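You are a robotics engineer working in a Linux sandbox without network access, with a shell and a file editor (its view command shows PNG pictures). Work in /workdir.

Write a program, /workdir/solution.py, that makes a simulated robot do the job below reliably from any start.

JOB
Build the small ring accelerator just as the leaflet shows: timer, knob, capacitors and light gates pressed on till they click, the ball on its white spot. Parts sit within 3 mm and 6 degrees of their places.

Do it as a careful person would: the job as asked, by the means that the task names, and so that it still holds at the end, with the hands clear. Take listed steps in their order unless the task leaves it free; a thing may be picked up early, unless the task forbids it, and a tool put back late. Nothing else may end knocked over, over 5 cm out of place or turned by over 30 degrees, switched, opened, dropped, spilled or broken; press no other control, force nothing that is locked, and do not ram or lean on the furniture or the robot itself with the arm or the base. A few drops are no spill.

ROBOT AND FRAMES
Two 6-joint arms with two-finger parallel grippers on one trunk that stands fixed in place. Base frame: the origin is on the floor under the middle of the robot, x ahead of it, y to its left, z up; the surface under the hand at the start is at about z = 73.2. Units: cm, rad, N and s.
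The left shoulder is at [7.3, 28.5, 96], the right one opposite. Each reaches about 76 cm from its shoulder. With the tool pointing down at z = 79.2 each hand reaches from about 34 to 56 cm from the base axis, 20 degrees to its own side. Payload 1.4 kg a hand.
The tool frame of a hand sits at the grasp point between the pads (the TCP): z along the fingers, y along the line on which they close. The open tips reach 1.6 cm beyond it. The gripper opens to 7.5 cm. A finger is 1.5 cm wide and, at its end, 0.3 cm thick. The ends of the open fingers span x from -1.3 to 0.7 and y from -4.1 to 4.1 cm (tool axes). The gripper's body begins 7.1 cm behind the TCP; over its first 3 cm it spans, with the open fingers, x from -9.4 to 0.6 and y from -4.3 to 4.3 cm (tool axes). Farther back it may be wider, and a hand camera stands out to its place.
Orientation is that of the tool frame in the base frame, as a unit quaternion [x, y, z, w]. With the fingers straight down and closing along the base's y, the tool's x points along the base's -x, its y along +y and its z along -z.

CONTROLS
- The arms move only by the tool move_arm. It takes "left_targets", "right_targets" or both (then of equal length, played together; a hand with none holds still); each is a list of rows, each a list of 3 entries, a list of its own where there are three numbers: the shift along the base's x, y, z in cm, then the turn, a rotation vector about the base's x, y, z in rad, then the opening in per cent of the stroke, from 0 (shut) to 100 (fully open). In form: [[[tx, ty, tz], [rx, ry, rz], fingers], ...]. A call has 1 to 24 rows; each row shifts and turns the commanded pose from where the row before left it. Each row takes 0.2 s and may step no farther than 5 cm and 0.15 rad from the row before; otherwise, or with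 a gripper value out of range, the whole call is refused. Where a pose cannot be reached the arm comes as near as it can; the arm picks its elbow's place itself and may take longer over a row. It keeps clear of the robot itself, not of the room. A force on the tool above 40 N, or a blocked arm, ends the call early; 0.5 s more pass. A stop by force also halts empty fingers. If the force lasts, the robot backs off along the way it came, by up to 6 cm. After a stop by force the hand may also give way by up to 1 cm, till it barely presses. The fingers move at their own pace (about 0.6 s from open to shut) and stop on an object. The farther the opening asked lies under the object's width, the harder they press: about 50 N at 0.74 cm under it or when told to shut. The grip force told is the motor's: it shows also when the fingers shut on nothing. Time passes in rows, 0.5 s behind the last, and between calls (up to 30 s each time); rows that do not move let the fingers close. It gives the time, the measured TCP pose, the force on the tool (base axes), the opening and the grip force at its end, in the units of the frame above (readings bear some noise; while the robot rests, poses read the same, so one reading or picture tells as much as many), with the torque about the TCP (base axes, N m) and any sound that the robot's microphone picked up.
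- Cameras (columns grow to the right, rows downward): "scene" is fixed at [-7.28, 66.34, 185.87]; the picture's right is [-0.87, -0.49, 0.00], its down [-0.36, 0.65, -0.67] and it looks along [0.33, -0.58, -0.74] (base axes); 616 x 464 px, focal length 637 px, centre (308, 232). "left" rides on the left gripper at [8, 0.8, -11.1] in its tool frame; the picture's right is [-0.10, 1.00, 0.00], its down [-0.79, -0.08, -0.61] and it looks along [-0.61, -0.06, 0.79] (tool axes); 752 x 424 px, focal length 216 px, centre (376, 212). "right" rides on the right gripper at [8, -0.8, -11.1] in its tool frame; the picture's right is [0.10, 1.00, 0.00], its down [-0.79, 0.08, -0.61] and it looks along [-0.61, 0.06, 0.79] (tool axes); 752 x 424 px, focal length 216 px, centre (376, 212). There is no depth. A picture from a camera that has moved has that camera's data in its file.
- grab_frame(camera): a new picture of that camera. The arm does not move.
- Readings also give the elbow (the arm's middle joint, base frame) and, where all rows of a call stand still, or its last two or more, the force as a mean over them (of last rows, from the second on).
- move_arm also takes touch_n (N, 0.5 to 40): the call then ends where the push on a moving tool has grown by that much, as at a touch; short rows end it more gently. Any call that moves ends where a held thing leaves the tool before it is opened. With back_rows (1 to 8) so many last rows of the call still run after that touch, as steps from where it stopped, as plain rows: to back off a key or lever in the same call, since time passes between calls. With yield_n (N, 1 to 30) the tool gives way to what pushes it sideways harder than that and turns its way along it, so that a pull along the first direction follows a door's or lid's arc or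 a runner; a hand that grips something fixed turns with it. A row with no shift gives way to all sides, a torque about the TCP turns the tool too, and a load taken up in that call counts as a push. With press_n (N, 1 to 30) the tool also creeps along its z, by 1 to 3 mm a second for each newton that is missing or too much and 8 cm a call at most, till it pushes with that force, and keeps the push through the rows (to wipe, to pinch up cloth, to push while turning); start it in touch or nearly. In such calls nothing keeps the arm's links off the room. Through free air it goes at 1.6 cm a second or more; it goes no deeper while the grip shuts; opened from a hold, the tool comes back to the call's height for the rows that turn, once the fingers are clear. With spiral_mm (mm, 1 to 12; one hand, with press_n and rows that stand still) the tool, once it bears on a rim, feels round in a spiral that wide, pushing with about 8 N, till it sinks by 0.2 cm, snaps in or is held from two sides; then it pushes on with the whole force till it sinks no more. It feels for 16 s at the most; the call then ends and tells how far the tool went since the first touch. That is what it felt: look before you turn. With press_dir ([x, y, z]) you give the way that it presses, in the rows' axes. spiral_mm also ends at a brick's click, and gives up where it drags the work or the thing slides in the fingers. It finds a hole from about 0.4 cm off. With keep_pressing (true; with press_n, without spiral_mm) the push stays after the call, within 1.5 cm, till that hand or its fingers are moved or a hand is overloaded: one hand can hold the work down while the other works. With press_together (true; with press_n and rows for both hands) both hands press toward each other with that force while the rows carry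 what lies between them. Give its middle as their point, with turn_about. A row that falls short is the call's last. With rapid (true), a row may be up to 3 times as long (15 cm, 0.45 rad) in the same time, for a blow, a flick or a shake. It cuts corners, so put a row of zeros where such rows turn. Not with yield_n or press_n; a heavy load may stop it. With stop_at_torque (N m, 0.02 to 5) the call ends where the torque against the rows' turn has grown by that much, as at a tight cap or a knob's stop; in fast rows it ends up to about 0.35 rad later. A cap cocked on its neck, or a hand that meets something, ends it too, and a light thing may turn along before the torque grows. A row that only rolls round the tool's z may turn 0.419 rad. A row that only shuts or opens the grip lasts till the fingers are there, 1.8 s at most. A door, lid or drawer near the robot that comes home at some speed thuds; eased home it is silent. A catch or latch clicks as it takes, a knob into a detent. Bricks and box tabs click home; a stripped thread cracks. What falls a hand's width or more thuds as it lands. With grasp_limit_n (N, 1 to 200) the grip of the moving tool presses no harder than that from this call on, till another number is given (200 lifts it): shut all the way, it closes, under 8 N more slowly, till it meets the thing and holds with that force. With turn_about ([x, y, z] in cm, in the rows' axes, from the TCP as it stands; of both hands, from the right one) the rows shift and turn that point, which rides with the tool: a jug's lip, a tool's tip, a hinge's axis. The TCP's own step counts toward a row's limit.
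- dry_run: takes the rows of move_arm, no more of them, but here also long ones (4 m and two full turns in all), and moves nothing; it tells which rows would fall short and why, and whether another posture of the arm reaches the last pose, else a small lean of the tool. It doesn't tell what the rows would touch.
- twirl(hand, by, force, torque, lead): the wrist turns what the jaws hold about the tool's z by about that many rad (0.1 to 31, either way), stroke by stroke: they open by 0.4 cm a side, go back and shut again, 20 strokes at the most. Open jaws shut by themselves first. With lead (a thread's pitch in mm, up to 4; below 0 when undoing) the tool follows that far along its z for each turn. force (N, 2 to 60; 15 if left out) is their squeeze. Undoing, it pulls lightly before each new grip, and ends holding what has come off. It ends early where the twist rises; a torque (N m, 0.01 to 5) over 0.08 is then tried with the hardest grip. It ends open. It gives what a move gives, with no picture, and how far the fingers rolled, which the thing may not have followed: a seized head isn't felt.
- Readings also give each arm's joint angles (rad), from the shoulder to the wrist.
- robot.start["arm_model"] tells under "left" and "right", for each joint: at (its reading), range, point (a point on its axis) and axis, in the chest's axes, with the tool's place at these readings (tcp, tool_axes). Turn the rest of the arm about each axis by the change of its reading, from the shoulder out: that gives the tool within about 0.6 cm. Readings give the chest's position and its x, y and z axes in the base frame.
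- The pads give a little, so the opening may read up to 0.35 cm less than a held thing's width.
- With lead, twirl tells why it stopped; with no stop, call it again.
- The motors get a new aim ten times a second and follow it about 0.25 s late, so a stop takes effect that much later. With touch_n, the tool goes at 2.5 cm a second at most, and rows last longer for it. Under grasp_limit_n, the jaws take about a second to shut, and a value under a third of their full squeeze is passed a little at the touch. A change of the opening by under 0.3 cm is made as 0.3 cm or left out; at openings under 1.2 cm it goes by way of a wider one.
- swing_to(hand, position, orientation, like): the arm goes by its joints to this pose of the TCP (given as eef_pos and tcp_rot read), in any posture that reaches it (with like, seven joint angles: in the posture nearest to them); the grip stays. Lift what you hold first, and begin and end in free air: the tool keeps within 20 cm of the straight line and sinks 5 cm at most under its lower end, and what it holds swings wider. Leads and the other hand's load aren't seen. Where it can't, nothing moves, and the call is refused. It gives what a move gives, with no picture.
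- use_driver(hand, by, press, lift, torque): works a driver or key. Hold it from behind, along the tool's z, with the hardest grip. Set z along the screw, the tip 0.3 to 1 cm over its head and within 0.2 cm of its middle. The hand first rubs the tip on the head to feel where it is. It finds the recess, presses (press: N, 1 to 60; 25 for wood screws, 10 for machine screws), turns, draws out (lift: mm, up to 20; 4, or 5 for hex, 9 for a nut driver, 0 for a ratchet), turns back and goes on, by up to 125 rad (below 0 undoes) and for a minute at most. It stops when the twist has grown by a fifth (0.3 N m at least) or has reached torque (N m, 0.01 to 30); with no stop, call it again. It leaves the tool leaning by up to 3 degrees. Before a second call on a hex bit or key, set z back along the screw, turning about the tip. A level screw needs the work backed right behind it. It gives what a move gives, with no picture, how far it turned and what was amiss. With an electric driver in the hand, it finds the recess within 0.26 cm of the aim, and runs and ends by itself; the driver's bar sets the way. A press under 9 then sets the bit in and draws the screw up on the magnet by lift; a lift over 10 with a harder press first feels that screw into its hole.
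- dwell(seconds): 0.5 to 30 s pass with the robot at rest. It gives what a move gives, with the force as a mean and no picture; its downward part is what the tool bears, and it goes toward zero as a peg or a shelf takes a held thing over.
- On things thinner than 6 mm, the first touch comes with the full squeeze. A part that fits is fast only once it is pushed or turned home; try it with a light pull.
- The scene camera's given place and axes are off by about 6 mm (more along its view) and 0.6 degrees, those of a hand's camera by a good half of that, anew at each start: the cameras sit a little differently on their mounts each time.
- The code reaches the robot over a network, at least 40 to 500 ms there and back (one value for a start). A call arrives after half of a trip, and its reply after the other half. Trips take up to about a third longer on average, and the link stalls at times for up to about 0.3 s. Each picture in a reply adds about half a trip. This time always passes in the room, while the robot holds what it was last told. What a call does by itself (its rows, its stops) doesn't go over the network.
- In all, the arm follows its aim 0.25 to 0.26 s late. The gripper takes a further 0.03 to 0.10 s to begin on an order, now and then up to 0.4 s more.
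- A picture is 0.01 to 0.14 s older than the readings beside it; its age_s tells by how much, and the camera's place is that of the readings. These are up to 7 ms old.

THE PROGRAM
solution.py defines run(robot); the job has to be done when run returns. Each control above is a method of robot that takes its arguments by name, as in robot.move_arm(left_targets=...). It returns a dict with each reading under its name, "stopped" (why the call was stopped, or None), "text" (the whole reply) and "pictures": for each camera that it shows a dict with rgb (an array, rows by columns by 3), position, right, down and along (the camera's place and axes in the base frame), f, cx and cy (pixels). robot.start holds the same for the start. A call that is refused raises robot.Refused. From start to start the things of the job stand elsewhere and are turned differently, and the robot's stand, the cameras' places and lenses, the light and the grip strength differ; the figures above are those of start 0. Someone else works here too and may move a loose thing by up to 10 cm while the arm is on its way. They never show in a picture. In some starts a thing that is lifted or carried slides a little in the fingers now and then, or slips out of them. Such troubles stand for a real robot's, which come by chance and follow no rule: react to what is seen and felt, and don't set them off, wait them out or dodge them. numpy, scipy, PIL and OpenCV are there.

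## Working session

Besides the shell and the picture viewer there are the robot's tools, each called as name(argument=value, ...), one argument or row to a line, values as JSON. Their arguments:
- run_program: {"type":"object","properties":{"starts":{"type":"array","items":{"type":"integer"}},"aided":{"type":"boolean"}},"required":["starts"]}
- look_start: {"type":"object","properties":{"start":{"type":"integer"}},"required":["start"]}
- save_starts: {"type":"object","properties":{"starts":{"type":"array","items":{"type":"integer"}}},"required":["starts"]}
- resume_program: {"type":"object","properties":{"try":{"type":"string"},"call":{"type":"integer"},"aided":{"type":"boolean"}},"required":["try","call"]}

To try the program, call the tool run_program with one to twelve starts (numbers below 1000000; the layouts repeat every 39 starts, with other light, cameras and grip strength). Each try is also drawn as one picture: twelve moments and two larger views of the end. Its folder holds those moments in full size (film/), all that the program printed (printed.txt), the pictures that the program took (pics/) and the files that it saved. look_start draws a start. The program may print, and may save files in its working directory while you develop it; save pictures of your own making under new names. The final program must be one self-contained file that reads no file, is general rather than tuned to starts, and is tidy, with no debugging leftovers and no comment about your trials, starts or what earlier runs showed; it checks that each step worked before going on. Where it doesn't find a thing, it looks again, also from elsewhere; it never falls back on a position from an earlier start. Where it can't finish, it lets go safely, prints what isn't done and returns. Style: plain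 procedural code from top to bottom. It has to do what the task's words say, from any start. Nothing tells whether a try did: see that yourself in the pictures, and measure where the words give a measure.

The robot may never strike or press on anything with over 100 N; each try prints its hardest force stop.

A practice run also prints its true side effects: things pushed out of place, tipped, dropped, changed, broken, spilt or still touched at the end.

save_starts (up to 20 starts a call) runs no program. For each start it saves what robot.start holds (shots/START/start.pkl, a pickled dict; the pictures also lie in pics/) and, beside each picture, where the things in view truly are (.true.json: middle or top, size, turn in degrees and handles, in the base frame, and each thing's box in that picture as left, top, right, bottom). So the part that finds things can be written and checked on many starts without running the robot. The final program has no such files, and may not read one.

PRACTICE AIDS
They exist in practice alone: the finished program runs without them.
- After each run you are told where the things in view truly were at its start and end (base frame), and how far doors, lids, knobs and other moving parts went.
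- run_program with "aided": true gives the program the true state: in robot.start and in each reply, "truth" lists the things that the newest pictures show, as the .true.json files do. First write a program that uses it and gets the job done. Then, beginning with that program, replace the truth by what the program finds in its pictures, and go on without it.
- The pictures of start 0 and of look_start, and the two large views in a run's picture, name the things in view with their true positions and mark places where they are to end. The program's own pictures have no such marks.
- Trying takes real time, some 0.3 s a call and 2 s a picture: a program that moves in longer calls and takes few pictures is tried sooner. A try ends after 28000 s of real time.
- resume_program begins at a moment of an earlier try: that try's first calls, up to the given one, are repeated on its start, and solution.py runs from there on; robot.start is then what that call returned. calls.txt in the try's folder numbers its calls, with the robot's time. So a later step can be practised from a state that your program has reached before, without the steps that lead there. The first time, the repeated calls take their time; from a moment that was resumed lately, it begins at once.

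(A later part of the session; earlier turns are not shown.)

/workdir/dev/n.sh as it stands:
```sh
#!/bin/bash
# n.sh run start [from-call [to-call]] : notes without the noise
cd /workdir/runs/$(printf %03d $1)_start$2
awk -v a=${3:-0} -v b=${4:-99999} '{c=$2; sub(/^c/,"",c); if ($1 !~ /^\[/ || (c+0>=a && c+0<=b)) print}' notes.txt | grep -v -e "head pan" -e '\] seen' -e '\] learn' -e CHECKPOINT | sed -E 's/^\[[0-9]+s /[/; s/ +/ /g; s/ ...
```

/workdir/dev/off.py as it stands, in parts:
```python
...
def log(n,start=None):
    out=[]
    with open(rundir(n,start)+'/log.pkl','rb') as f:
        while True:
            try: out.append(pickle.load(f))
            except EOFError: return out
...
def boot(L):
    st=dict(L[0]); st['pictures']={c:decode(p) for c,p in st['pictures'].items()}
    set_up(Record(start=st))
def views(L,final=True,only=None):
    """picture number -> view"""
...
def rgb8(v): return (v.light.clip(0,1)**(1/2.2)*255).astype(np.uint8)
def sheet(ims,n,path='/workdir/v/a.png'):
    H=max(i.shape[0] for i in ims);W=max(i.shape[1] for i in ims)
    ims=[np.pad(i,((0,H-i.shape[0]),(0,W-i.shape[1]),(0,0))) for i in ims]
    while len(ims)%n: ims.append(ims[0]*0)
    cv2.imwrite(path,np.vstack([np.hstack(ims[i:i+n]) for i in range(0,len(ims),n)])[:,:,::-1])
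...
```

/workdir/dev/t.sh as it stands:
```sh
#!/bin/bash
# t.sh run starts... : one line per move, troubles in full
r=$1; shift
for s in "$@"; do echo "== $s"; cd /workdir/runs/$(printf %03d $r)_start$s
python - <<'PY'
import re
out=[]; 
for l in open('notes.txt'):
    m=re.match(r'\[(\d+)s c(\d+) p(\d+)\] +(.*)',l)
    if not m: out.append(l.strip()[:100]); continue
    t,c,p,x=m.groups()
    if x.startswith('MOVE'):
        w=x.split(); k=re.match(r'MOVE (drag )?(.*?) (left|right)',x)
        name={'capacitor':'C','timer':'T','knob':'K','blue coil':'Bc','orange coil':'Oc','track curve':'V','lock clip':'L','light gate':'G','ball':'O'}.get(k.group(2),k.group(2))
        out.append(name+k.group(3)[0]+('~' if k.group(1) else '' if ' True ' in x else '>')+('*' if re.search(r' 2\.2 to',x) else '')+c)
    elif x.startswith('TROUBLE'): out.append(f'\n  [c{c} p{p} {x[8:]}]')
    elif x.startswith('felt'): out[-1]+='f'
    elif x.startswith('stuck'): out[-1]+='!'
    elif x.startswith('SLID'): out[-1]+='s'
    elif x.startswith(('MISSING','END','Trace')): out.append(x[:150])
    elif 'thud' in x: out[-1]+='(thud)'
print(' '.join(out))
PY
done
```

run_program(
  starts=[78,80,84,85,83,79,88,171,130,131,133,175],
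  aided=true,
)

```text
start 78: the program ran to its end; ended at 1276 s after 917 calls; force stops 0; side effects: none; picture: runs/020_start78/film.png
truly, at the start (base frame, cm): ring board middle [40.1, -34.0, 74.7], turned -93.0 degrees; track curve middle [23.0, -1.4, 74.5], turned -3.0 degrees; track curve middle [30.6, -5.2, 74.5], turned -3.0 degrees; track curve middle [40.0, -5.8, 74.5], turned -170.0 degrees; track curve middle [54.0, -5.4, 74.5], turned -161.0 degrees; orange coil stage middle [28.5, -65.4, 75.6], turned -23.0 degrees; blue coil stage middle [26.7, -82.4, 75.6], turned -7.0 degrees; lock clip middle [33.8, 8.1, 74.9], turned -93.0 degrees; lock clip middle [48.7, 12.4, 74.9], turned 14.0 degrees; lock clip middle [52.7, 5.7, 74.9], turned -18.0 degrees; lock clip middle [57.8, 17.7, 74.7], turned -29.0 degrees; lock clip middle [37.8, 17.8, 74.7], turned -47.0 degrees; lock clip middle [23.8, 15.3, 74.9], turned 127.0 degrees; light gate middle [22.2, -50.2, 73.9], turned 9.0 degrees; light gate middle [46.7, -60.4, 73.9], turned -71.0 degrees; film capacitor middle [17.3, -82.4, 74.3], turned 170.0 degrees
truly, at the end (base frame, cm): ring board middle [40.1, -34.0, 74.7], turned -93.0 degrees; track curve middle [35.7, -23.7, 75.6], turned 132.0 degrees; track curve middle [34.5, -43.7, 75.6], turned -138.0 degrees; track curve middle [44.5, -44.3, 75.6], turned -48.0 degrees; track curve middle [45.6, -24.3, 75.6], turned 42.0 degrees; orange coil stage middle [31.4, -33.5, 76.7], turned -93.0 degrees; blue coil stage middle [48.7, -34.5, 76.7], turned 87.0 degrees; lock clip middle [41.0, -18.3, 76.6], turned 176.0 degrees; lock clip middle [39.2, -49.7, 76.6], turned -2.0 degrees; lock clip middle [29.7, -28.4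, 76.6], turned 86.0 degrees; lock clip middle [50.5, -39.6, 76.6], turned -93.0 degrees; lock clip middle [51.1, -29.7, 76.6], turned -93.0 degrees; light gate middle [32.2, -30.1, 78.3], turned -93.0 degrees; light gate middle [47.8, -37.9, 78.3], turned -93.0 degrees; film capacitor middle [39.7, -41.6, 76.1], turned -93.0 degrees; film capacitor middle [40.5, -26.4, 76.0], turned -93.0 degrees

start 80: the program ran to its end; ended at 1204 s after 949 calls; force stops 0; side effects: none; picture: runs/020_start80/film.png
truly, at the start (base frame, cm): ring board middle [41.9, -13.5, 74.7], turned 179.0 degrees; track curve middle [28.1, 10.1, 74.5], turned -172.0 degrees; track curve middle [37.4, 12.5, 74.5], turned 2.0 degrees; track curve middle [45.3, 15.3, 74.5], turned 1.0 degrees; track curve middle [52.9, 14.1, 74.5], turned 2.0 degrees; orange coil stage middle [35.8, -44.8, 75.6], turned -103.0 degrees; blue coil stage middle [52.3, -33.0, 75.6], turned -155.0 degrees; lock clip middle [23.9, 22.9, 74.9], turned -100.0 degrees; lock clip middle [61.6, 29.4, 74.8], turned 53.0 degrees; lock clip middle [63.2, 8.5, 74.7], turned 102.0 degrees; lock clip middle [46.8, 29.5, 74.9], turned 148.0 degrees; lock clip middle [35.2, 28.0, 74.9], turned 11.0 degrees; lock clip middle [26.9, 30.4, 74.9], turned 174.0 degrees; light gate middle [29.2, -33.1, 73.9], turned -68.0 degrees; light gate middle [31.5, -63.4, 73.9], turned 72.0 degrees; film capacitor middle [39.3, -58.1, 74.3], turned 70.0 degrees
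truly, at the end (base frame, cm): ring board middle [41.9, -13.5, 74.7], turned 179.0 degrees; track curve middle [31.9, -18.4, 75.6], turned -136.0 degrees; track curve middle [32.0, -8.4, 75.6], turned 134.0 degrees; track curve middle [52.0, -8.7, 75.6], turned 44.0 degrees; track curve middle [51.8, -18.7, 75.6], turned -46.0 degrees; orange coil stage middle [42.0, -4.8, 76.7], turned 179.0 degrees; blue coil stage middle [41.8, -22.2, 76.7], turned -1.0 degrees; lock clip middle [26.2, -13.3, 76.6], turned -91.0 degrees; lock clip middle [57.6, -13.8, 76.6], turned 90.0 degrees; lock clip middle [37.1, -2.8, 76.6], turned -1.0 degrees; lock clip middle [46.7, -24.3, 76.6], turned 178.0 degrees; lock clip middle [47.0, -2.9, 76.6], turned -1.0 degrees; lock clip middle [36.8, -24.1, 76.6], turned -1.0 degrees; running ball middle [38.4, -5.4, 76.9], turned 179.0 degrees; light gate middle [38.4, -21.4, 78.3], turned -1.0 degrees; light gate middle [45.4, -5.5, 78.3], turned -1.0 degrees

start 84: the program ran to its end; ended at 1050 s after 870 calls; force stops 0; side effects: none; picture: runs/020_start84/film.png
truly, at the start (base frame, cm): ring board middle [34.8, -7.5, 74.7], turned -94.0 degrees; track curve middle [22.3, 21.0, 74.5], turned 3.0 degrees; track curve middle [31.5, 21.1, 74.5], turned 4.0 degrees; track curve middle [42.2, 24.6, 74.5], turned 0.0 degrees; track curve middle [59.5, 17.4, 74.4], turned -85.0 degrees; orange coil stage middle [34.5, -41.2, 75.6], turned -92.0 degrees; blue coil stage middle [25.3, -37.0, 75.6], turned -113.0 degrees; lock clip middle [19.8, 36.1, 74.9], turned 63.0 degrees; lock clip middle [47.0, 38.0, 74.9], turned -27.0 degrees; lock clip middle [29.9, 35.3, 74.9], turned 172.0 degrees; lock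 clip middle [28.5, 41.7, 74.8], turned 131.0 degrees; lock clip middle [50.0, 29.6, 74.9], turned -100.0 degrees; lock clip middle [42.0, 38.6, 74.9], turned -86.0 degrees; running ball middle [29.2, -50.2, 73.9], turned 122.0 degrees; light gate middle [51.0, -31.4, 73.9], turned -132.0 degrees; light gate middle [23.3, -47.1, 73.9], turned -107.0 degrees
truly, at the end (base frame, cm): ring board middle [34.8, -7.5, 74.7], turned -94.0 degrees; track curve middle [30.5, 2.9, 75.6], turned 131.0 degrees; track curve middle [40.5, 2.1, 75.6], turned 41.0 degrees; track curve middle [39.0, -17.9, 75.6], turned -49.0 degrees; track curve middle [29.0, -17.1, 75.6], turned -139.0 degrees; orange coil stage middle [26.1, -6.8, 76.7], turned -94.0 degrees; blue coil stage middle [43.4, -8.2, 76.7], turned 86.0 degrees; lock clip middle [24.5, -1.7, 76.6], turned 86.0 degrees; lock clip middle [33.6, -23.2, 76.6], turned 176.0 degrees; lock clip middle [35.9, 8.2, 76.6], turned -4.0 degrees; lock clip middle [45.0, -13.3, 76.6], turned 86.0 degrees; lock clip middle [23.8, -11.6, 76.6], turned -94.0 degrees; lock clip middle [45.8, -3.3, 76.6], turned -94.0 degrees; running ball middle [26.5, -10.5, 76.9], turned 134.0 degrees; light gate middle [27.0, -3.5, 78.3], turned -94.0 degrees; light gate middle [42.5, -11.5, 78.3], turned -93.0 degrees

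start 85: the program ran to its end; ended at 1245 s after 936 calls; force stops 0; side effects: none; picture: runs/020_start85/film.png
truly, at the start (base frame, cm): ring board middle [40.9, -23.8, 74.7], turned -94.0 degrees; track curve middle [26.8, 6.2, 74.5], turned -8.0 degrees; track curve middle [35.1, 8.7, 74.5], turned 4.0 degrees; track curve middle [43.6, 5.0, 74.5], turned -2.0 degrees; track curve middle [57.9, 2.9, 74.5], turned -75.0 degrees; orange coil stage middle [41.4, -53.4, 75.6], turned -16.0 degrees; blue coil stage middle [28.2, -50.0, 75.6], turned -83.0 degrees; lock clip middle [61.6, 19.4, 74.8], turned -98.0 degrees; lock clip middle [27.6, 22.5, 74.9], turned 67.0 degrees; lock clip middle [46.0, 28.9, 74.7], turned 114.0 degrees; lock clip middle [47.2, 16.5, 74.9], turned -93.0 degrees; lock clip middle [51.0, 16.5, 74.9], turned -75.0 degrees; lock clip middle [50.9, 22.9, 74.9], turned 113.0 degrees; running ball middle [37.9, -61.4, 73.9], turned 128.0 degrees; light gate middle [53.7, -58.9, 73.9], turned -49.0 degrees; light gate middle [61.9, -59.4, 73.8], turned -30.0 degrees
truly, at the end (base frame, cm): ring board middle [40.9, -23.8, 74.7], turned -94.0 degrees; track curve middle [46.7, -14.2, 75.6], turned 41.0 degrees; track curve middle [35.2, -33.4, 75.6], turned -139.0 degrees; track curve middle [36.7, -13.4, 75.6], turned 131.0 degrees; track curve middle [45.2, -34.1, 75.6], turned -49.0 degrees; orange coil stage middle [32.3, -23.1, 76.7], turned -94.0 degrees; blue coil stage middle [49.6, -24.4, 76.7], turned 86.0 degrees; lock clip middle [29.9, -27.9, 76.6], turned 86.0 degrees; lock clip middle [52.0, -19.5, 76.6], turned 86.0 degrees; lock clip middle [51.2, -29.5, 76.6], turned -94.0 degrees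; lock clip middle [30.7, -18.0, 76.6], turned 86.0 degrees; lock clip middle [42.1, -8.1, 76.6], turned 176.0 degrees; lock clip middle [39.8, -39.4, 76.6], turned -4.0 degrees; light gate middle [33.2, -19.8, 78.3], turned -94.0 degrees; light gate middle [48.6, -27.7, 78.3], turned 86.0 degrees; film capacitor middle [41.5, -16.2, 76.0], turned -94.0 degrees

start 83: the program ran to its end; ended at 1426 s after 970 calls; force stops 0; side effects: none; picture: runs/020_start83/film.png
truly, at the start (base frame, cm): ring board middle [46.2, -19.5, 74.7], turned -90.0 degrees; track curve middle [30.4, 14.4, 74.5], turned 169.0 degrees; track curve middle [40.7, 8.8, 74.5], turned 0.0 degrees; track curve middle [52.7, 15.0, 74.5], turned -92.0 degrees; track curve middle [68.0, 15.7, 74.4], turned -3.0 degrees; orange coil stage middle [46.3, -47.6, 75.6], turned -170.0 degrees; blue coil stage middle [32.5, -45.0, 75.6], turned 85.0 degrees; lock clip middle [35.1, 28.3, 74.9], turned -76.0 degrees; lock clip middle [53.1, 25.8, 74.9], turned 179.0 degrees; lock clip middle [60.0, 22.1, 74.9], turned -138.0 degrees; lock clip middle [41.6, 23.3, 74.9], turned -92.0 degrees; lock clip middle [48.0, 31.8, 74.8], turned -131.0 degrees; lock clip middle [50.6, 4.2, 74.9], turned -36.0 degrees; running ball middle [60.3, -55.2, 73.9], turned 40.0 degrees; light gate middle [65.3, -57.5, 73.9], turned -9.0 degrees; light gate middle [68.6, -64.3, 73.7], turned -32.0 degrees
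truly, at the end (base frame, cm): ring board middle [46.2, -19.5, 74.7], turned -90.0 degrees; track curve middle [51.2, -9.5, 75.6], turned 45.0 degrees; track curve middle [41.2, -9.5, 75.6], turned 135.0 degrees; track curve middle [41.2, -29.5, 75.6], turned -135.0 degrees; track curve middle [51.2, -29.5, 75.6], turned -45.0 degrees; orange coil stage middle [37.6, -19.5, 76.7], turned -90.0 degrees; blue coil stage middle [55.0, -19.5, 76.7], turned 90.0 degrees; lock clip middle [57.0, -24.5, 76.6], turned 90.0 degrees; lock clip middle [46.2, -35.2, 76.6], turned -180.0 degrees; lock clip middle [35.5, -24.5, 76.6], turned 90.0 degrees; lock clip middle [46.2, -3.8, 76.6], turned -180.0 degrees; lock clip middle [56.9, -14.5, 76.6], turned 89.0 degrees; lock clip middle [35.5, -14.5, 76.6], turned -90.0 degrees; running ball middle [38.3, -23.1, 76.9], turned 74.0 degrees; light gate middle [38.2, -16.1, 78.3], turned 89.0 degrees; light gate middle [54.3, -22.9, 78.3], turned 90.0 degrees

start 79: the program ran to its end; ended at 3142 s after 1680 calls; force stops 1, the hardest at 40 N; side effects: none; picture: runs/020_start79/film.png
truly, at the start (base frame, cm): ring board middle [33.7, -19.2, 74.7], turned -94.0 degrees; track curve middle [19.5, 11.8, 74.5], turned 3.0 degrees; track curve middle [31.3, 10.2, 74.5], turned -8.0 degrees; track curve middle [39.6, 10.5, 74.5], turned 2.0 degrees; track curve middle [47.8, 8.7, 74.5], turned -6.0 degrees; orange coil stage middle [39.3, -64.3, 75.6], turned 102.0 degrees; blue coil stage middle [31.1, -52.5, 75.6], turned 15.0 degrees; lock clip middle [56.8, 19.2, 74.8], turned 106.0 degrees; lock clip middle [68.2, 4.2, 74.7], turned -174.0 degrees; lock clip middle [48.9, 33.0, 74.7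], turned 112.0 degrees; lock clip middle [23.1, 24.6, 74.9], turned 6.0 degrees; lock clip middle [40.9, 27.9, 74.9], turned -123.0 degrees; lock clip middle [35.3, 32.9, 74.7], turned -148.0 degrees; running ball middle [53.8, -31.0, 73.9], turned -97.0 degrees; light gate middle [40.4, -45.5, 73.9], turned -72.0 degrees; light gate middle [31.2, -61.6, 73.9], turned -158.0 degrees
truly, at the end (base frame, cm): ring board middle [33.7, -19.2, 74.7], turned -94.0 degrees; track curve middle [16.3, 6.5, 74.5], turned 19.0 degrees; track curve middle [38.0, -29.6, 75.6], turned -49.0 degrees; track curve middle [29.4, -8.9, 75.6], turned 131.0 degrees; track curve middle [39.4, -9.6, 75.6], turned 41.0 degrees; orange coil stage middle [25.1, -18.5, 76.7], turned -94.0 degrees; blue coil stage middle [42.4, -19.8, 76.7], turned 85.0 degrees; lock clip middle [56.8, 19.2, 74.8], turned 106.0 degrees; lock clip middle [68.2, 4.2, 74.7], turned -174.0 degrees; lock clip middle [48.9, 33.0, 74.7], turned 112.0 degrees; lock clip middle [23.1, 24.6, 74.9], turned 6.0 degrees; lock clip middle [40.9, 27.9, 74.9], turned -123.0 degrees; lock clip middle [35.3, 32.9, 74.7], turned -148.0 degrees; running ball middle [53.8, -31.0, 73.9], turned -97.0 degrees; light gate middle [40.4, -45.5, 73.9], turned -72.0 degrees; light gate middle [31.2, -61.6, 73.9], turned -158.0 degrees

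start 88: the program ran to its end; ended at 1247 s after 946 calls; force stops 0; side effects: none; picture: runs/020_start88/film.png
truly, at the start (base frame, cm): ring board middle [35.8, -23.7, 74.7], turned -92.0 degrees; track curve middle [23.3, 6.0, 74.5], turned 0.0 degrees; track curve middle [31.9, 5.2, 74.5], turned -3.0 degrees; track curve middle [41.9, 4.1, 74.5], turned 4.0 degrees; track curve middle [49.9, 24.9, 74.5], turned -148.0 degrees; orange coil stage middle [23.4, -69.0, 75.6], turned 3.0 degrees; blue coil stage middle [24.0, -50.8, 75.6], turned -55.0 degrees; lock clip middle [38.8, 26.7, 74.8], turned 119.0 degrees; lock clip middle [48.6, 10.0, 74.9], turned -47.0 degrees; lock clip middle [18.9, -12.0, 74.9], turned 119.0 degrees; lock clip middle [56.1, 2.5, 74.8], turned 157.0 degrees; lock clip middle [35.5, 16.7, 74.9], turned -109.0 degrees; lock clip middle [54.3, -4.6, 74.9], turned 170.0 degrees; running ball middle [17.0, -63.0, 73.9], turned -17.0 degrees; light gate middle [52.9, -39.9, 73.9], turned -139.0 degrees; light gate middle [48.4, -72.5, 73.9], turned 176.0 degrees
truly, at the end (base frame, cm): ring board middle [35.8, -23.7, 74.7], turned -92.0 degrees; track curve middle [41.1, -13.9, 75.6], turned 43.0 degrees; track curve middle [40.5, -33.8, 75.6], turned -47.0 degrees; track curve middle [31.1, -13.6, 75.6], turned 133.0 degrees; track curve middle [30.5, -33.5, 75.6], turned -137.0 degrees; orange coil stage middle [27.1, -23.5, 76.7], turned -92.0 degrees; blue coil stage middle [44.5, -23.9, 76.7], turned 88.0 degrees; lock clip middle [46.3, -29.0, 76.6], turned -92.0 degrees; lock clip middle [25.2, -18.4, 76.6], turned -92.0 degrees; lock clip middle [24.9, -28.4, 76.6], turned 88.0 degrees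; lock clip middle [36.3, -8.0, 76.6], turned 178.0 degrees; lock clip middle [46.7, -19.0, 76.6], turned -92.0 degrees; lock clip middle [35.3, -39.4, 76.6], turned 178.0 degrees; light gate middle [27.9, -20.1, 78.3], turned 87.0 degrees; light gate middle [43.7, -27.3, 78.3], turned -92.0 degrees; film capacitor middle [36.0, -16.1, 76.0], turned 88.0 degrees

start 171: the program ran to its end; ended at 1828 s after 1235 calls; force stops 0; side effects: none; picture: runs/020_start171/film.png
truly, at the start (base frame, cm): ring board middle [46.7, -19.3, 74.7], turned -90.0 degrees; track curve middle [46.0, 30.0, 74.5], turned 111.0 degrees; track curve middle [34.3, 7.3, 74.5], turned -136.0 degrees; track curve middle [55.2, 14.0, 74.5], turned -63.0 degrees; track curve middle [67.3, 21.0, 74.4], turned -179.0 degrees; orange coil stage middle [37.8, -59.0, 75.6], turned 117.0 degrees; blue coil stage middle [33.6, -45.6, 75.6], turned -57.0 degrees; lock clip middle [35.8, 18.2, 74.9], turned 139.0 degrees; lock clip middle [42.5, 19.3, 74.9], turned 171.0 degrees; lock clip middle [44.4, 3.3, 74.9], turned -71.0 degrees; lock clip middle [29.1, 27.9, 74.9], turned -77.0 degrees; lock clip middle [58.5, 23.8, 74.9], turned -49.0 degrees; lock clip middle [55.7, 2.8, 74.9], turned 1.0 degrees; light gate middle [48.4, -52.6, 73.9], turned 20.0 degrees; light gate middle [67.8, -66.2, 73.7], turned 73.0 degrees; film capacitor middle [60.0, -43.6, 74.3], turned -167.0 degrees
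truly, at the end (base frame, cm): ring board middle [46.7, -19.3, 74.7], turned -90.0 degrees; track curve middle [51.8, -9.3, 75.6], turned 45.0 degrees; track curve middle [41.7, -29.3, 75.6], turned -135.0 degrees; track curve middle [41.8, -9.2, 75.6], turned 135.0 degrees; track curve middle [51.7, -29.3, 75.6], turned -45.0 degrees; orange coil stage middle [38.0, -19.2, 76.7], turned -90.0 degrees; blue coil stage middle [55.4, -19.3, 76.7], turned 90.0 degrees; lock clip middle [36.1, -14.2, 76.6], turned 91.0 degrees; lock clip middle [46.8, -3.6, 76.6], turned 180.0 degrees; lock clip middle [36.0, -24.2, 76.6], turned -90.0 degrees; lock clip middle [57.4, -24.3, 76.6], turned 90.0 degrees; lock clip middle [57.4, -14.3, 76.6], turned -90.0 degrees; lock clip middle [46.7, -35.0, 76.6], turned 0.0 degrees; light gate middle [38.7, -15.8, 78.3], turned 90.0 degrees; light gate middle [54.7, -22.7, 78.3], turned 90.0 degrees; film capacitor middle [46.7, -11.7, 76.0], turned -90.0 degrees

start 130: the program ran to its end; ended at 1278 s after 973 calls; force stops 0; side effects: none; picture: runs/020_start130/film.png
truly, at the start (base frame, cm): ring board middle [36.2, -19.5, 74.7], turned -90.0 degrees; track curve middle [22.6, 13.4, 74.5], turned 15.0 degrees; track curve middle [31.3, 10.5, 74.5], turned -2.0 degrees; track curve middle [39.4, 10.3, 74.5], turned 6.0 degrees; track curve middle [47.6, 9.7, 74.5], turned -2.0 degrees; orange coil stage middle [26.4, -51.8, 75.6], turned 140.0 degrees; blue coil stage middle [21.0, -64.6, 75.6], turned -89.0 degrees; lock clip middle [44.6, 24.6, 74.9], turned 145.0 degrees; lock clip middle [22.9, 30.0, 74.9], turned -80.0 degrees; lock clip middle [57.2, 26.8, 74.7], turned -100.0 degrees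; lock clip middle [50.5, 29.1, 74.9], turned 10.0 degrees; lock clip middle [57.2, 12.0, 74.7], turned -97.0 degrees; lock clip middle [35.4, 24.8, 74.9], turned -1.0 degrees; running ball middle [39.2, -55.4, 73.9], turned -34.0 degrees; light gate middle [46.3, -68.8, 73.9], turned -106.0 degrees; light gate middle [46.8, -46.1, 73.9], turned -178.0 degrees
truly, at the end (base frame, cm): ring board middle [36.2, -19.5, 74.7], turned -90.0 degrees; track curve middle [31.2, -29.5, 75.6], turned -135.0 degrees; track curve middle [41.2, -29.5, 75.6], turned -45.0 degrees; track curve middle [31.2, -9.5, 75.6], turned 135.0 degrees; track curve middle [41.2, -9.5, 75.6], turned 45.0 degrees; orange coil stage middle [27.5, -19.5, 76.7], turned -90.0 degrees; blue coil stage middle [44.9, -19.5, 76.7], turned 90.0 degrees; lock clip middle [36.2, -35.2, 76.6], turned 0.0 degrees; lock clip middle [46.9, -24.5, 76.6], turned -90.0 degrees; lock clip middle [46.9, -14.5, 76.6], turned 90.0 degrees; lock clip middle [25.5, -24.5, 76.6], turned 90.0 degrees; lock clip middle [36.2, -3.8, 76.6], turned 179.0 degrees; lock clip middle [25.5, -14.5, 76.6], turned -89.0 degrees; light gate middle [44.2, -22.9, 78.3], turned -89.0 degrees; light gate middle [28.2, -16.1, 78.3], turned 89.0 degrees; film capacitor middle [36.2, -11.9, 76.0], turned -90.0 degrees

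start 131: the program ran to its end; ended at 1291 s after 927 calls; force stops 0; side effects: none; picture: runs/020_start131/film.png
truly, at the start (base frame, cm): ring board middle [38.0, -26.5, 74.7], turned -90.0 degrees; track curve middle [27.9, 3.1, 74.5], turned -6.0 degrees; track curve middle [36.7, 3.5, 74.5], turned -2.0 degrees; track curve middle [44.6, 0.5, 74.5], turned 2.0 degrees; track curve middle [54.9, 4.0, 74.5], turned 2.0 degrees; orange coil stage middle [38.7, -54.7, 75.6], turned -77.0 degrees; blue coil stage middle [28.8, -52.4, 75.6], turned -86.0 degrees; lock clip middle [24.0, 14.9, 74.9], turned -3.0 degrees; lock clip middle [41.2, 15.0, 74.9], turned -146.0 degrees; lock clip middle [57.4, 26.7, 74.7], turned 78.0 degrees; lock clip middle [63.3, 4.3, 74.7], turned -33.0 degrees; lock clip middle [63.7, -1.2, 74.7], turned -106.0 degrees; lock clip middle [48.0, 19.0, 74.9], turned 4.0 degrees; light gate middle [40.2, -73.8, 73.9], turned 54.0 degrees; light gate middle [57.8, -64.7, 73.9], turned 148.0 degrees; film capacitor middle [28.8, -67.1, 74.3], turned 61.0 degrees
truly, at the end (base frame, cm): ring board middle [38.0, -26.5, 74.7], turned -90.0 degrees; track curve middle [43.1, -16.5, 75.6], turned 45.0 degrees; track curve middle [33.0, -36.5, 75.6], turned -135.0 degrees; track curve middle [43.1, -36.6, 75.6], turned -45.0 degrees; track curve middle [33.0, -16.5, 75.6], turned 135.0 degrees; orange coil stage middle [29.4, -26.5, 76.7], turned -90.0 degrees; blue coil stage middle [46.7, -26.5, 76.7], turned 90.0 degrees; lock clip middle [48.8, -21.5, 76.6], turned -90.0 degrees; lock clip middle [38.1, -10.9, 76.6], turned -180.0 degrees; lock clip middle [48.7, -31.5, 76.6], turned -90.0 degrees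; lock clip middle [27.3, -31.5, 76.6], turned 90.0 degrees; lock clip middle [38.0, -42.3, 76.6], turned 180.0 degrees; lock clip middle [27.4, -21.5, 76.6], turned 91.0 degrees; running ball middle [30.1, -30.1, 76.9], turned -127.0 degrees; light gate middle [46.0, -29.9, 78.3], turned -90.0 degrees; light gate middle [30.0, -23.1, 78.3], turned 90.0 degrees

start 133: the program ran to its end; ended at 1428 s after 1012 calls; force stops 0; side effects: none; picture: runs/020_start133/film.png
truly, at the start (base frame, cm): ring board middle [45.6, 6.4, 74.7], turned 0.0 degrees; track curve middle [30.5, 30.7, 74.5], turned 6.0 degrees; track curve middle [40.4, 39.6, 74.5], turned 1.0 degrees; track curve middle [48.1, 38.6, 74.5], turned 5.0 degrees; track curve middle [61.0, 42.8, 74.5], turned 172.0 degrees; orange coil stage middle [48.3, -36.1, 75.6], turned 157.0 degrees; blue coil stage middle [41.8, -15.0, 75.6], turned -118.0 degrees; lock clip middle [52.8, 25.9, 74.9], turned 174.0 degrees; lock clip middle [41.0, 24.7, 74.9], turned -99.0 degrees; lock clip middle [67.9, 55.2, 74.7], turned 44.0 degrees; lock clip middle [52.3, 54.6, 74.9], turned 109.0 degrees; lock clip middle [45.3, 59.2, 74.9], turned -175.0 degrees; lock clip middle [33.2, 42.2, 74.9], turned 80.0 degrees; running ball middle [53.2, -27.5, 73.9], turned 164.0 degrees; light gate middle [64.1, -15.4, 73.9], turned -167.0 degrees; light gate middle [62.3, -25.6, 73.9], turned 136.0 degrees
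truly, at the end (base frame, cm): ring board middle [45.6, 6.4, 74.7], turned 0.0 degrees; track curve middle [35.6, 11.4, 75.6], turned 135.0 degrees; track curve middle [55.6, 11.4, 75.6], turned 45.0 degrees; track curve middle [35.7, 1.3, 75.6], turned -135.0 degrees; track curve middle [55.7, 1.5, 75.6], turned -45.0 degrees; orange coil stage middle [45.7, -2.3, 76.7], turned 0.0 degrees; blue coil stage middle [45.6, 15.0, 76.7], turned -180.0 degrees; lock clip middle [40.5, 17.1, 76.6], turned -180.0 degrees; lock clip middle [29.9, 6.2, 76.6], turned -89.0 degrees; lock clip middle [61.4, 6.5, 76.6], turned 90.0 degrees; lock clip middle [40.7, -4.4, 76.6], turned -180.0 degrees; lock clip middle [50.7, -4.3, 76.6], turned 0.0 degrees; lock clip middle [50.6, 17.1, 76.6], turned -180.0 degrees; running ball middle [49.3, -1.6, 76.9], turned 90.0 degrees; light gate middle [42.3, -1.7, 78.3], turned -180.0 degrees; light gate middle [49.0, 14.4, 78.3], turned -180.0 degrees

start 175: the program ran to its end; ended at 1358 s after 963 calls; force stops 0; side effects: none; picture: runs/020_start175/film.png
truly, at the start (base frame, cm): ring board middle [33.4, -29.7, 74.7], turned -91.0 degrees; track curve middle [24.2, 1.2, 74.5], turned -170.0 degrees; track curve middle [51.1, 23.2, 74.4], turned 161.0 degrees; track curve middle [38.4, -3.8, 74.5], turned -54.0 degrees; track curve middle [57.6, 5.6, 74.4], turned -173.0 degrees; orange coil stage middle [39.3, -55.8, 75.6], turned -81.0 degrees; blue coil stage middle [24.3, -56.1, 75.6], turned -169.0 degrees; lock clip middle [28.7, 19.4, 74.9], turned 132.0 degrees; lock clip middle [43.1, 6.6, 74.9], turned 67.0 degrees; lock clip middle [19.8, 13.9, 74.9], turned 26.0 degrees; lock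 clip middle [52.5, -8.3, 74.9], turned -10.0 degrees; lock clip middle [32.6, 6.3, 74.9], turned 38.0 degrees; lock clip middle [31.9, 11.8, 74.9], turned -67.0 degrees; running ball middle [31.8, -64.4, 73.9], turned -140.0 degrees; light gate middle [58.4, -78.1, 73.7], turned 131.0 degrees; light gate middle [50.5, -43.7, 73.9], turned -21.0 degrees
truly, at the end (base frame, cm): ring board middle [33.4, -29.7, 74.7], turned -91.0 degrees; track curve middle [38.6, -19.9, 75.6], turned 44.0 degrees; track curve middle [38.2, -39.8, 75.6], turned -46.0 degrees; track curve middle [28.2, -39.6, 75.6], turned -137.0 degrees; track curve middle [28.7, -19.6, 75.6], turned 134.0 degrees; orange coil stage middle [24.8, -29.6, 76.7], turned -91.0 degrees; blue coil stage middle [42.0, -29.9, 76.7], turned 89.0 degrees; lock clip middle [22.8, -24.5, 76.6], turned 89.0 degrees; lock clip middle [33.1, -45.5, 76.6], turned -1.0 degrees; lock clip middle [44.0, -35.0, 76.6], turned -91.0 degrees; lock clip middle [44.2, -25.0, 76.6], turned -92.0 degrees; lock clip middle [33.8, -14.0, 76.6], turned -1.0 degrees; lock clip middle [22.6, -34.6, 76.6], turned 89.0 degrees; light gate middle [41.3, -33.3, 78.3], turned -91.0 degrees; light gate middle [25.5, -26.2, 78.3], turned 89.0 degrees; film capacitor middle [33.6, -22.1, 76.0], turned -91.0 degrees
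```

```bash
cd /workdir
dev/t.sh 20 78 80 84 85 83 88 171 130 131 133 175 | cut -c1-330; for s in 78 80 84 85 83 88 171 130 131 133 175; do grep -h MISSING runs/020_start$s/notes.txt | cut -c1-80; done | sort | uniq -c | head -0
```

```text
== 78
Cr>52 Cr>74 Cr95f Cr>121 Cr141f Tr169 Kr>195s 
  [c212 p47 something lies under the part] Kr227 Bcr258 Ocr287 Vr318 Vr351 Vr379 Vl>410 Vr433 Ll>463 Lr486 Lr513 Ll>540 Lr561 Lr591 Lr624 Ll>655 Lr677 Gr>703 Gr725f Gr>754 Gl>776 
  [c779 p135 the grasp does not suit the part as it lies] Gl>781 
  [c783 p136 the grasp does not suit the part as it lies] Gl>785 Gr805 Or834 
  [c869 p150 the ball does not lie on its spot] Or871 
  [c873 p151 the grasp does not suit the part as it lies] Or875 MISSING [] END cpu 121.92 MB 338
== 80
Cr>57 Cr>87 Cr108f Cr>142 Cr>164 Cr184f Tr212 Kr246f Bcr>282 Bcr302 Ocr337 Vl363 Vr397 Vl427 Vl>464 Vr485 Ll>513 Lr534 Ll561 Ll591 Ll>618 Lr639 Ll>667 Lr688 Ll>720s Lr744 Gr>773 Gr795 Gr>830 Gl>851 Gr874 Or908 MISSING [] END cpu 99.86 MB 343
== 84
Cr>51 Cr>71 Cr91f Cr>121 Cr>141 Cr162f Tr191 Kr224 Bcr252 Ocr283 Vl312 Vl341 Vl377 
  [c386 p73 the arm has not arrived: stopped in row 5 (left hand): the held thing left the tool; the commanded pose is now the measured one] Vl390f Vl>428 Vr449 Ll489 Ll519 Ll545 Ll573 Ll>599 Lr619 Ll>652 Lr673 Gr>709 Gr>730s Gr751 Gr>779s Gr800f Or838 MISSING [] END cpu 91.98 MB 341
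== 85
Cr>51 Cr>82 Cr106f Cr>137 Cr158f Tr188 Kr220f Bcr256 Ocr286 Vl315 Vr>346 Vr370 Vr402 Vr434 Ll469 Ll503 Ll>530 Lr550 Ll>576 Lr601 Ll>629 Lr650 Ll>683 Lr704f Gr>737 Gr761 Gr>789 Gl>814s 
  [c830 p136 something lies under the part] Gr>845 Gr869 Or901 MISSING [] END cpu 102.25 MB 343
== 83
Cr>51 Cr>71s Cr94f Cr>123 Cr>146 Cr169f Tr196 Kr>232 
  [c234 p48 the grasp does not suit the part as it lies] Kr>236 Kr262f Bcr295 Ocr324 Vl364 Vl>402 Vr423 
  [c432 p75 the arm has not arrived: stopped in row 4 (right hand): the held thing left the tool; the commanded pose is now the measured one] Vr436 Vl>*466s Vr488 Vr523 Ll551f Ll584f Ll>616 Lr641 Ll>669 Lr690 Ll>720 Lr741 Ll>769 Lr790 Gr>816 Gr839 Gr>872 
  [c874 p144 the grasp does not suit the part as it lies] Gr>*876s Gr902 Or934 MISSING [] END cpu 101.61 MB 341
== 88
Cr>51 Cr74f Cr>99 Cr121f Tr153 Kr185 Bcr213 Ocr239 
  [c249 p52 the arm has not arrived: stopped in row 19 (right hand): the held thing left the tool; the commanded pose is now the measured one] Ocr253 Vl282 Vr318 Vr352 Vl>388 Vr410 Lr442 Lr471 Ll>500 Lr521 Ll551f Lr583 Ll>617 Lr642 Gr>671 Gl>692s Gr717f Gr>750 Gl>773s Gr794f!f! Or872 
  [c903 p147 the ball does not lie on its spot] Or905 MISSING [] END cpu 107.36 MB 338
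== 171
Cr>62 Cr>88s Cr109f Cr>144 Cr164f Tr>194 Tr216 Kr248 Bcr286 Ocr320 Vr355 Vl>389 Vr411 Vl>*445 Vr475 Vl>516 Vr537 Lr578 Ll>605 Lr632 Ll660 Ll689f!f Ll>740 Lr761 Ll>795 Lr816 Gr>849 Gr872f Gr~902 Gr~922 Gr~942 Gr~962 Gr~983 Gr~1004 Gr~1024 Gr~1044 Gr~1065 Gr~1085 Gr>1109 Gr>1133 Gr1156f Or1195 MISSING [] END cpu 135.11 MB 338
== 130
Cr>51 
  [c53 p24 the grasp does not suit the part as it lies] Cr>55 Cr>76 Cr97f Cr>130 Cr>154 Cr175f Tr201 Kr232f Bcr266 
  [c275 p54 the arm has not arrived: stopped in row 5 (right hand): the held thing left the tool; the commanded pose is now the measured one] Bcr279 Ocr313 
  [c321 p62 the arm has not arrived: stopped in row 22 (right hand): the held thing left the tool; the commanded pose is now the measured one] Ocr325s Vl355 Vr391 Vl426 Vr464 Ll497 Ll529 Ll>560 Lr580 Ll>608 Lr630 Ll>658 Lr680 Ll>709 Lr730 Gr>758 Gl>780 Gr802f!f Gr>860 Gr885f! Or942 MISSING [] END cpu 111.8 MB 341
== 131
Cr>52 Cr73f Cr>102 Cr>123 Cr144f Tr169 Kr195f Bcr231 Ocr266 Vr294 Vr329f Vr365 Vl>394 Vr422 
  [c426 p78 the grasp does not suit the part as it lies] Vr428 Ll>458 Lr480 Ll>510 Lr533 Ll562f Lr595 Ll>629 Lr652 Ll>680 Lr702 Gr>734 Gl>757 Gr781 Gr>806 Gl>831 Gr853f Or885 MISSING [] END cpu 102.74 MB 331
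== 133
Cr>50 
  [c56 p25 the part does not show between the fingers] Cr>61 Cr>86 Cl110f Cr>147 Cr>169 Cl191f Tr225 Kr263f Bcr304 Ocr>334 Ocr356 Vl387 Vl417f! Vl477 Vl>511 Vr533 Ll563 Ll597 Ll626 Ll659 Ll690 Ll>728 Ll751 Gr>791 Gr>813 Gr834f Gr>871 Gr>894 Gl915f!f Or969 MISSING [] END cpu 105.81 MB 330
== 175
Cr>51 Cr>74 Cr96f Cr>121 
  [c123 p34 the grasp does not suit the part as it lies] Cr>127 Cr>148 Cr168f Tr>196 
  [c198 p46 the grasp does not suit the part as it lies] Tr>200 Tr220 Kr>246 Kr267f Bcr306 Ocr337 Vr363 Vr392 Vl421 Vl>456 Vr478 Lr507 Lr540 Lr568 Lr595 Ll>625 Lr648 Lr676 Gr>706 Gl>726s Gr745f!f Gr~796 Gr~818 Gr>840 Gl>865 Gr888 Or922 MISSING [] END cpu 129.27 MB 334
```

```bash
cd /workdir && dev/t.sh 20 79 | cut -c1-260
```

```text
== 79
Cr>53s 
  [c67 p27 something lies under the part] Cr>83 Cr>104 Cr126sf Cr>153s Cr174f Tr206 Kr231 Bcr261 Ocr289 Vr319 Vl354 Vl388 Vl~419 Vl~443 Vl~467 Vl~486 Vl~702 Vl~711 Vl~718 Vl~806 Vl~1390 Vl~1396 MISSING ['track curve', 'lock clip', 'lock clip', 'lock clip', 'lo
```

```bash
cd /workdir && dev/n.sh 20 79 418 720 | grep -v -e lower -e rise -e settle -e 'False 0' | awk '{k=$0; sub(/^\[[^]]*\] /,"",k); if (k!=p) print; p=k}' | cut -c1-150 | head -70; for r in 17 18; do ls -d runs/0${r}_start* | tr '\n' ' '; done
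```

```text
[c419 p78] refit 0.8 0.7 [0.2 0.1 0.0 0.2 -0.1 -0.0] free -0.1 [0.3 0.4 0.5 0.2 -0.2 -0.0]
[c419 p78] seat 0.8 0.7 [0.2 0.1 0.0 0.2 -0.1 -0.0]
[c419 p78] MOVE drag track curve left [18.4 11.8 74.4] [-1.2 -4.8 0. ] [-0.5 0.2 -0.8] [-0.3 0.7 0.5 ] [1.1 5.4 -0.7]
[c422 p79] recheck track curve True 0.6 0.7 [-0.7 -1.4 -0.8 -0.4 -1.1 0.0]
[c432 p79] dragged [-4.3 -4.5 -0. 1.2 0.4 -0.9] [1.7 2.6 2.8]
[c433 p79] dragged [-6.6 -24.2 -0.1 0.2 -0.4 0.0] [-0.8 2. 3.5]
[c434 p79] dragged [-7.5 -34.8 -0.1 -0.2 -0.0 0.1] [-1.4 3.9 2.8]
[c435 p79] dragged [-11.2 -48.6 -0.0 -0.3 -0.2 0.1] [-0.6 3.5 3.7]
[c443 p80] recheck track curve True 0.9 0.7 [-8.7 -1.8 0.3 0.7 1.0 5.7]
[c443 p80] MOVE drag track curve left [16.8 9.1 74.4 ] [-1.2 -4.8 0. ] [-0.5 -0.2 -0.8] [-0.7 -0.4 0.5] [1.1 5.1 -0.6]
[c448 p81] recheck track curve True 0.9 0.7 [-0.3 -1. -0.3 -0.4 -0.1 0.0]
[c459 p81] dragged [-1.3 -6.5 0.0 0.5 -0.8 -0.3] [0.1 2.8 2.3]
[c460 p81] dragged [-1.6 -23.1 0.1 0.6 -0.7 0.0] [0. 2.1 3. ]
[c461 p81] TEXT ['stopped in row 1 (left hand): the force on the tool passed its limit at 40 N (the readings are from after the stop); the commanded p
[c467 p82] recheck track curve True 0.8 0.6 [-6.6 4.4 -2.1 0.1 0.3 5.3]
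[c467 p82] MOVE drag track curve left [16.1 8.1 74.1] [-0.7 -2.9 0. ] [-0.5 -0.1 -0.8] [-0.2 0.9 0. ] [0.9 4.7 -0.6]
[c470 p83] recheck track curve True 0.7 0.6 [0.5 2.7 2.0 1.8 -1.3 0.9]
[c477 p83] dragged [-0.7 -4.4 -0.1 0.0 0.2 0.4] [0. 1.2 0.8]
[c478 p83] dragged [-4.0 -13.7 -0.0 0.5 -0.4 -0.2] [2.3 1.2 0.5]
[c479 p83] dragged [-5.9 -22.7 -0.2 -0.2 0.0 0.0] [-0.2 0.7 0.7]
[c480 p83] dragged [-6.7 -29.3 0.0 -0.5 -0.1 0.1 ] [-0.4 -0.1 0.8]
[c486 p84] recheck track curve True 0.8 0.5 [-5.7 -4.0 0.1 -2.2 -3.9 3.3]
[c486 p84] MOVE drag track curve left [15.2 6.5 74.3] [5. 0. 0.] [-0.2 0. -0.9] [-0. 1. 0.] [-0.6 0. 12.2]
[c492 p85] recheck track curve True 0.6 0.4 [-2.2 2.4 -0.0 -0.1 0.2 -0.0]
[c502 p85] dragged [13.0 1.5 -1.4 0.1 -0.1 0.1] [-1.1 0.9 -0.4]
[c503 p85] dragged [24.1 -1.6 0.5 -0.2 -0.0 -0.4] [0.8 -0.4 0.6]
[c504 p85] dragged [37.8 0. 0.3 0.1 0.2 0.6] [-1.4 0.1 -0.6]
[c505 p85] dragged [49.8 -0.5 0.6 -0.1 -0.3 -0.1] [-0.9 0.8 -0.1]
[c511 p86] recheck track curve True 0.6 0.3 [-10.8 -21.1 8.2 -8.9 -12. -2.4]
[c702 p170] found track curve [15.2 6.6 74.4 ] 0.8
[c702 p170] MOVE drag track curve left [15.2 6.6 74.4 ] [5. 0. 0.] [-0.0 -0.2 -0.9] [-0.9 0.2 0. ] [-0.5 -0.1 12.1]
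[c706 p171] recheck track curve True 0.7 0.0 [7.0 3.2 -0.5 2.4 6.3 -36.0]
[c711 p173] found track curve [15.3 6.5 74.3] 0.8
[c711 p173] MOVE drag track curve left [15.3 6.5 74.3] [5. 0. 0.] [-0.0 -0.2 -0.9] [-0.9 0.2 0. ] [-0.5 -0.1 12.2 ]
[c715 p174] recheck track curve True 0.7 0.0 [9.0 4.7 0.3 0.8 4.5 -30.3]
[c718 p175] found track curve [15.2 6.5 74.3] 0.8
[c718 p175] MOVE drag track curve left [15.2 6.5 74.3] [5. 0. 0.] [-0.2 0. -0.9] [-0. 1. 0.] [-0.6 0. 12.1]
runs/017_start39 runs/017_start41 runs/017_start42 runs/017_start43 runs/017_start45 runs/017_start46 runs/017_start47 runs/017_start48 runs/018_start81 runs/018_start82 runs/018_start86 runs/018_start87 runs/018_start89 runs/018_start90 runs/018_start91 runs/018_start92 runs/018_start94 runs/018_start95 runs/018_start96 runs/018_start97 
```

```bash
cd /workdir/dev && cat x1.py x2.py; cat > x3.py <<'E'
from x1 import *
L=log(20,79)
vs=views(L,False,{78,79,80,82})
sheet([rgb8(v)[::-1,::-1] for v in vs.values()],2)
E
python x3.py; grep -l "" ../runs/*_start40/notes.txt ../runs/*_start1/notes.txt ../runs/*_start118/notes.txt 2>/dev/null
```

```text
from off import *
def at(run,s,pic):
    L=log(run,s); n=0
    for i,e in enumerate(L):
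        if e['call']=='grab_frame':
            n+=1
            if n==pic:
                S.load_world(None,e['world']); read_arms([x for x in L[:i] if x['call']!='grab_frame'][-1]); arm=world.arms[e['args']['camera']=='right']
                return make_view(arm,decode(e['pictures'][arm.name]))
if __name__=='__main__':
  for pic in (159,162,165,168):
    v=at(18,92,pic); p=[p for p in world.parts if p.kind is BALL][0]
    f=recheck(v,p,True); print(pic,f.match,f.score,f.pose[:3,3],p.pose[:3,3])
  for run,s,pic,kind,xy in ((18,91,24,CAPACITOR,(18,-32)),(18,94,37,CAPACITOR,(46,-28)),(18,94,140,CLIP,(66,55)),(18,86,54,BLUE_COIL,(18,-37)),(18,97,111,CLIP,(19,14)),(18,92,159,BALL,(47,-80))):
    at(run,s,pic); p=min([p for p in world.parts if p.kind is kind and p.pose is not None],key=lambda p:norm(p.pose[:2,3]-xy)); p.blame=0
    m=plan_move(p,free_places(kind))
    print(s,kind.name,m and (m.arm.name,m.width,m.play,round(m.cost,1),(p.pose@m.grasp)[:3,2],(p.pose@m.grasp)[:3,0],joints_for(m.arm,p.pose@m.grasp)[2].round(2),m.place is not None))
from x1 import *
import time
for run,s,pic,xy in ((18,97,140,(58,-78)),(18,97,146,(58,-78)),(18,97,156,(58,-78)),(16,5,158,(68,-65)),(16,54,150,(69,-66)),(16,54,154,(69,-66))):
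    v=at(run,s,pic+1); p=min([p for p in world.parts if p.kind is GATE and p.pose is not None],key=lambda p:norm(p.pose[:2,3]-xy)); p.blame=0
    t=time.time(); r=plan_push(p); m=middle_of(GATE,p.pose)
    print(s,m,p.pose[:3,2],round(time.time()-t,1),r and (r[2],carry(r[1],[(0,0,FINGER_TIP)])[0]-m,r[1][:3,2],joints_for(r[0],r[1])))
../runs/013_start40/notes.txt
../runs/016_start40/notes.txt
../runs/012_start1/notes.txtTraceback (most recent call last):
  File "/workdir/dev/x3.py", line 3, in <module>
    vs=views(L,False,{78,79,80,82})
  File "/workdir/dev/off.py", line 23, in views
    read_arms(e); continue
    ~~~~~~~~~^^^
  File "/workdir/solution.py", line 1412, in read_arms
    world.clicked |= any(line.startswith("heard") and ("snap" in line or "click" in line) for line in reply["text"].splitlines())
    ^^^^^^^^^^^^^
AttributeError: 'types.SimpleNamespace' object has no attribute 'clicked'
```

View /workdir/v/a.png

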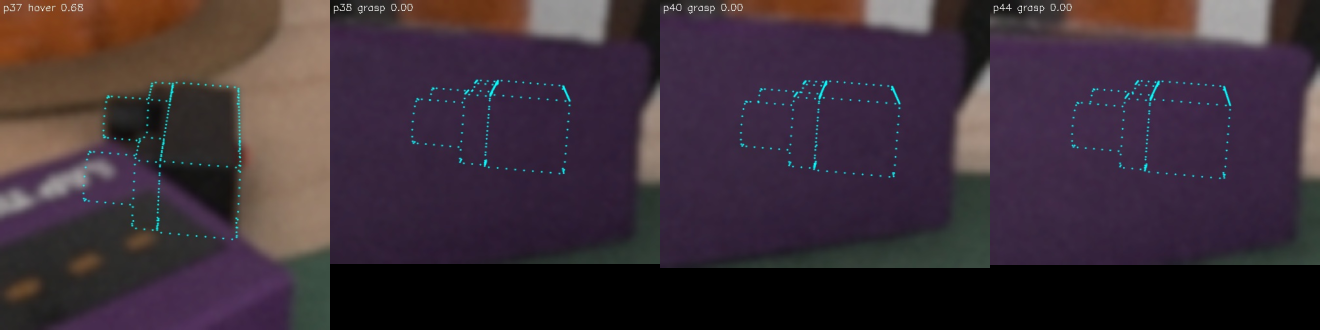

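```bash
cd /workdir/dev && cat > x3.py <<'E'
from x1 import *
L=log(20,79); boot(L)
vs=views(L,False,{79,80,82,85})
sheet([rgb8(v)[::-1,::-1] for v in vs.values()],2)
E
python x3.py; for r in "13 40" "16 40"; do ./t.sh $r | cut -c1-420; done; grep -h "MOVE.*curve" ../runs/016_start40/notes.txt | cut -c1-200; ls ../runs/016_start40/
```

```text
== 40
Cr>53s Cr75f!f!f!f! 
  [c164 p38 the part does not go onto its place] Cr>180 Cr>203 Cr225f!f!f!f! 
  [c310 p56 the part does not go onto its place] Cr327 Cr354f!f!f!f! 
  [c438 p73 the part does not go onto its place] Cr454fs!f!fs! Tr541 Tr543s 
  [c557 p90 the board is not where it was] Tr575 Kr>604 
  [c612 p99 the fingers have not shut on the part] Kr>615 
  [c625 p101 the fingers have not shut on the part] Kr>629 
  [c640 p103 the fingers have not shut on the part] Kr*644 Kr663 
  [c673 p114 the board is not where it was] Kr691 Bcr723 Ocr749 
  [c761 p129 the board is not where it was] Ocr779 Vl808s Vr843 Vl878 
  [c919 p152 no grasp suits the part] 
  [c923 p153 no grasp suits the part] 
  [c927 p154 no grasp suits the part] 
  [c931 p155 no grasp suits the part] 
  [c935 p156 no grasp suits the part] Ll>937 Ll>*942 MISSING ['track curve', 'lock clip', 'lock clip', 'lock clip', 'lock clip', 'lock clip', 'lock clip', 'light gate', 'light gate', 'ball'] END cpu 85.36 MB 320
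== 40
Cr>53s Cr75f Cr>104 Cr>125 Cr147f Tr174 Kr201 Bcr234 Ocr263 Ocr>265 Ocr267 
  [c274 p57 the fingers have met something] Ocr276 Ocr278 
  [c287 p60 the fingers have not shut on the part] Ocr289 Ocr>291 Ocr293 
  [c302 p64 the fingers have not shut on the part] Ocr>304 
  [c315 p66 the fingers have not shut on the part] Ocr>320 Ocr322 Vl354 Vr387 Vl423f Vl~459 Vr483 Ll>515 Ll>*518 Lr545 Ll579 Ll583f Ll616 Ll>654s Lr677 Ll>709 Lr730 Ll>759 Lr780 Gr>807 Gl>828 Gr850f Gr>881s Gr902f Or931 MISSING [] END cpu 99.05 MB 337
[903s c354 p72] MOVE track curve left [30.42 10.15 74.34] 3.2 1.0 to [27.69 -8.23 74.2 ] True 0.65 [ 0.03  0.17 -0.98]
[1005s c387 p77] MOVE track curve right [38.67 10.48 74.36] 3.2 1.0 to [ 37.34 -30.37  74.2 ] True 1.53 [-0.    0.18 -0.98]
[1101s c423 p82] MOVE track curve left [47.09  8.81 74.34] 3.2 1.0 to [38.94 -9.11 74.2 ] True 1.9 [-0.02 -0.17 -0.98]
[1273s c459 p87] MOVE drag track curve left [18.59 11.87 74.34] [ 4.6  -3.86  0.  ] [-0.25  0.07 -0.97] [-0.94 -0.27  0.22]
[1322s c483 p89] MOVE track curve right [21.38  8.85 74.28] 3.2 1.0 to [ 26.05 -29.53  74.2 ] True 1.02 [-0. -0. -1.]
calls.txt
cp
film
film.png
log.pkl
notes.txt
pics
printed.txt
show
solution.py
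```

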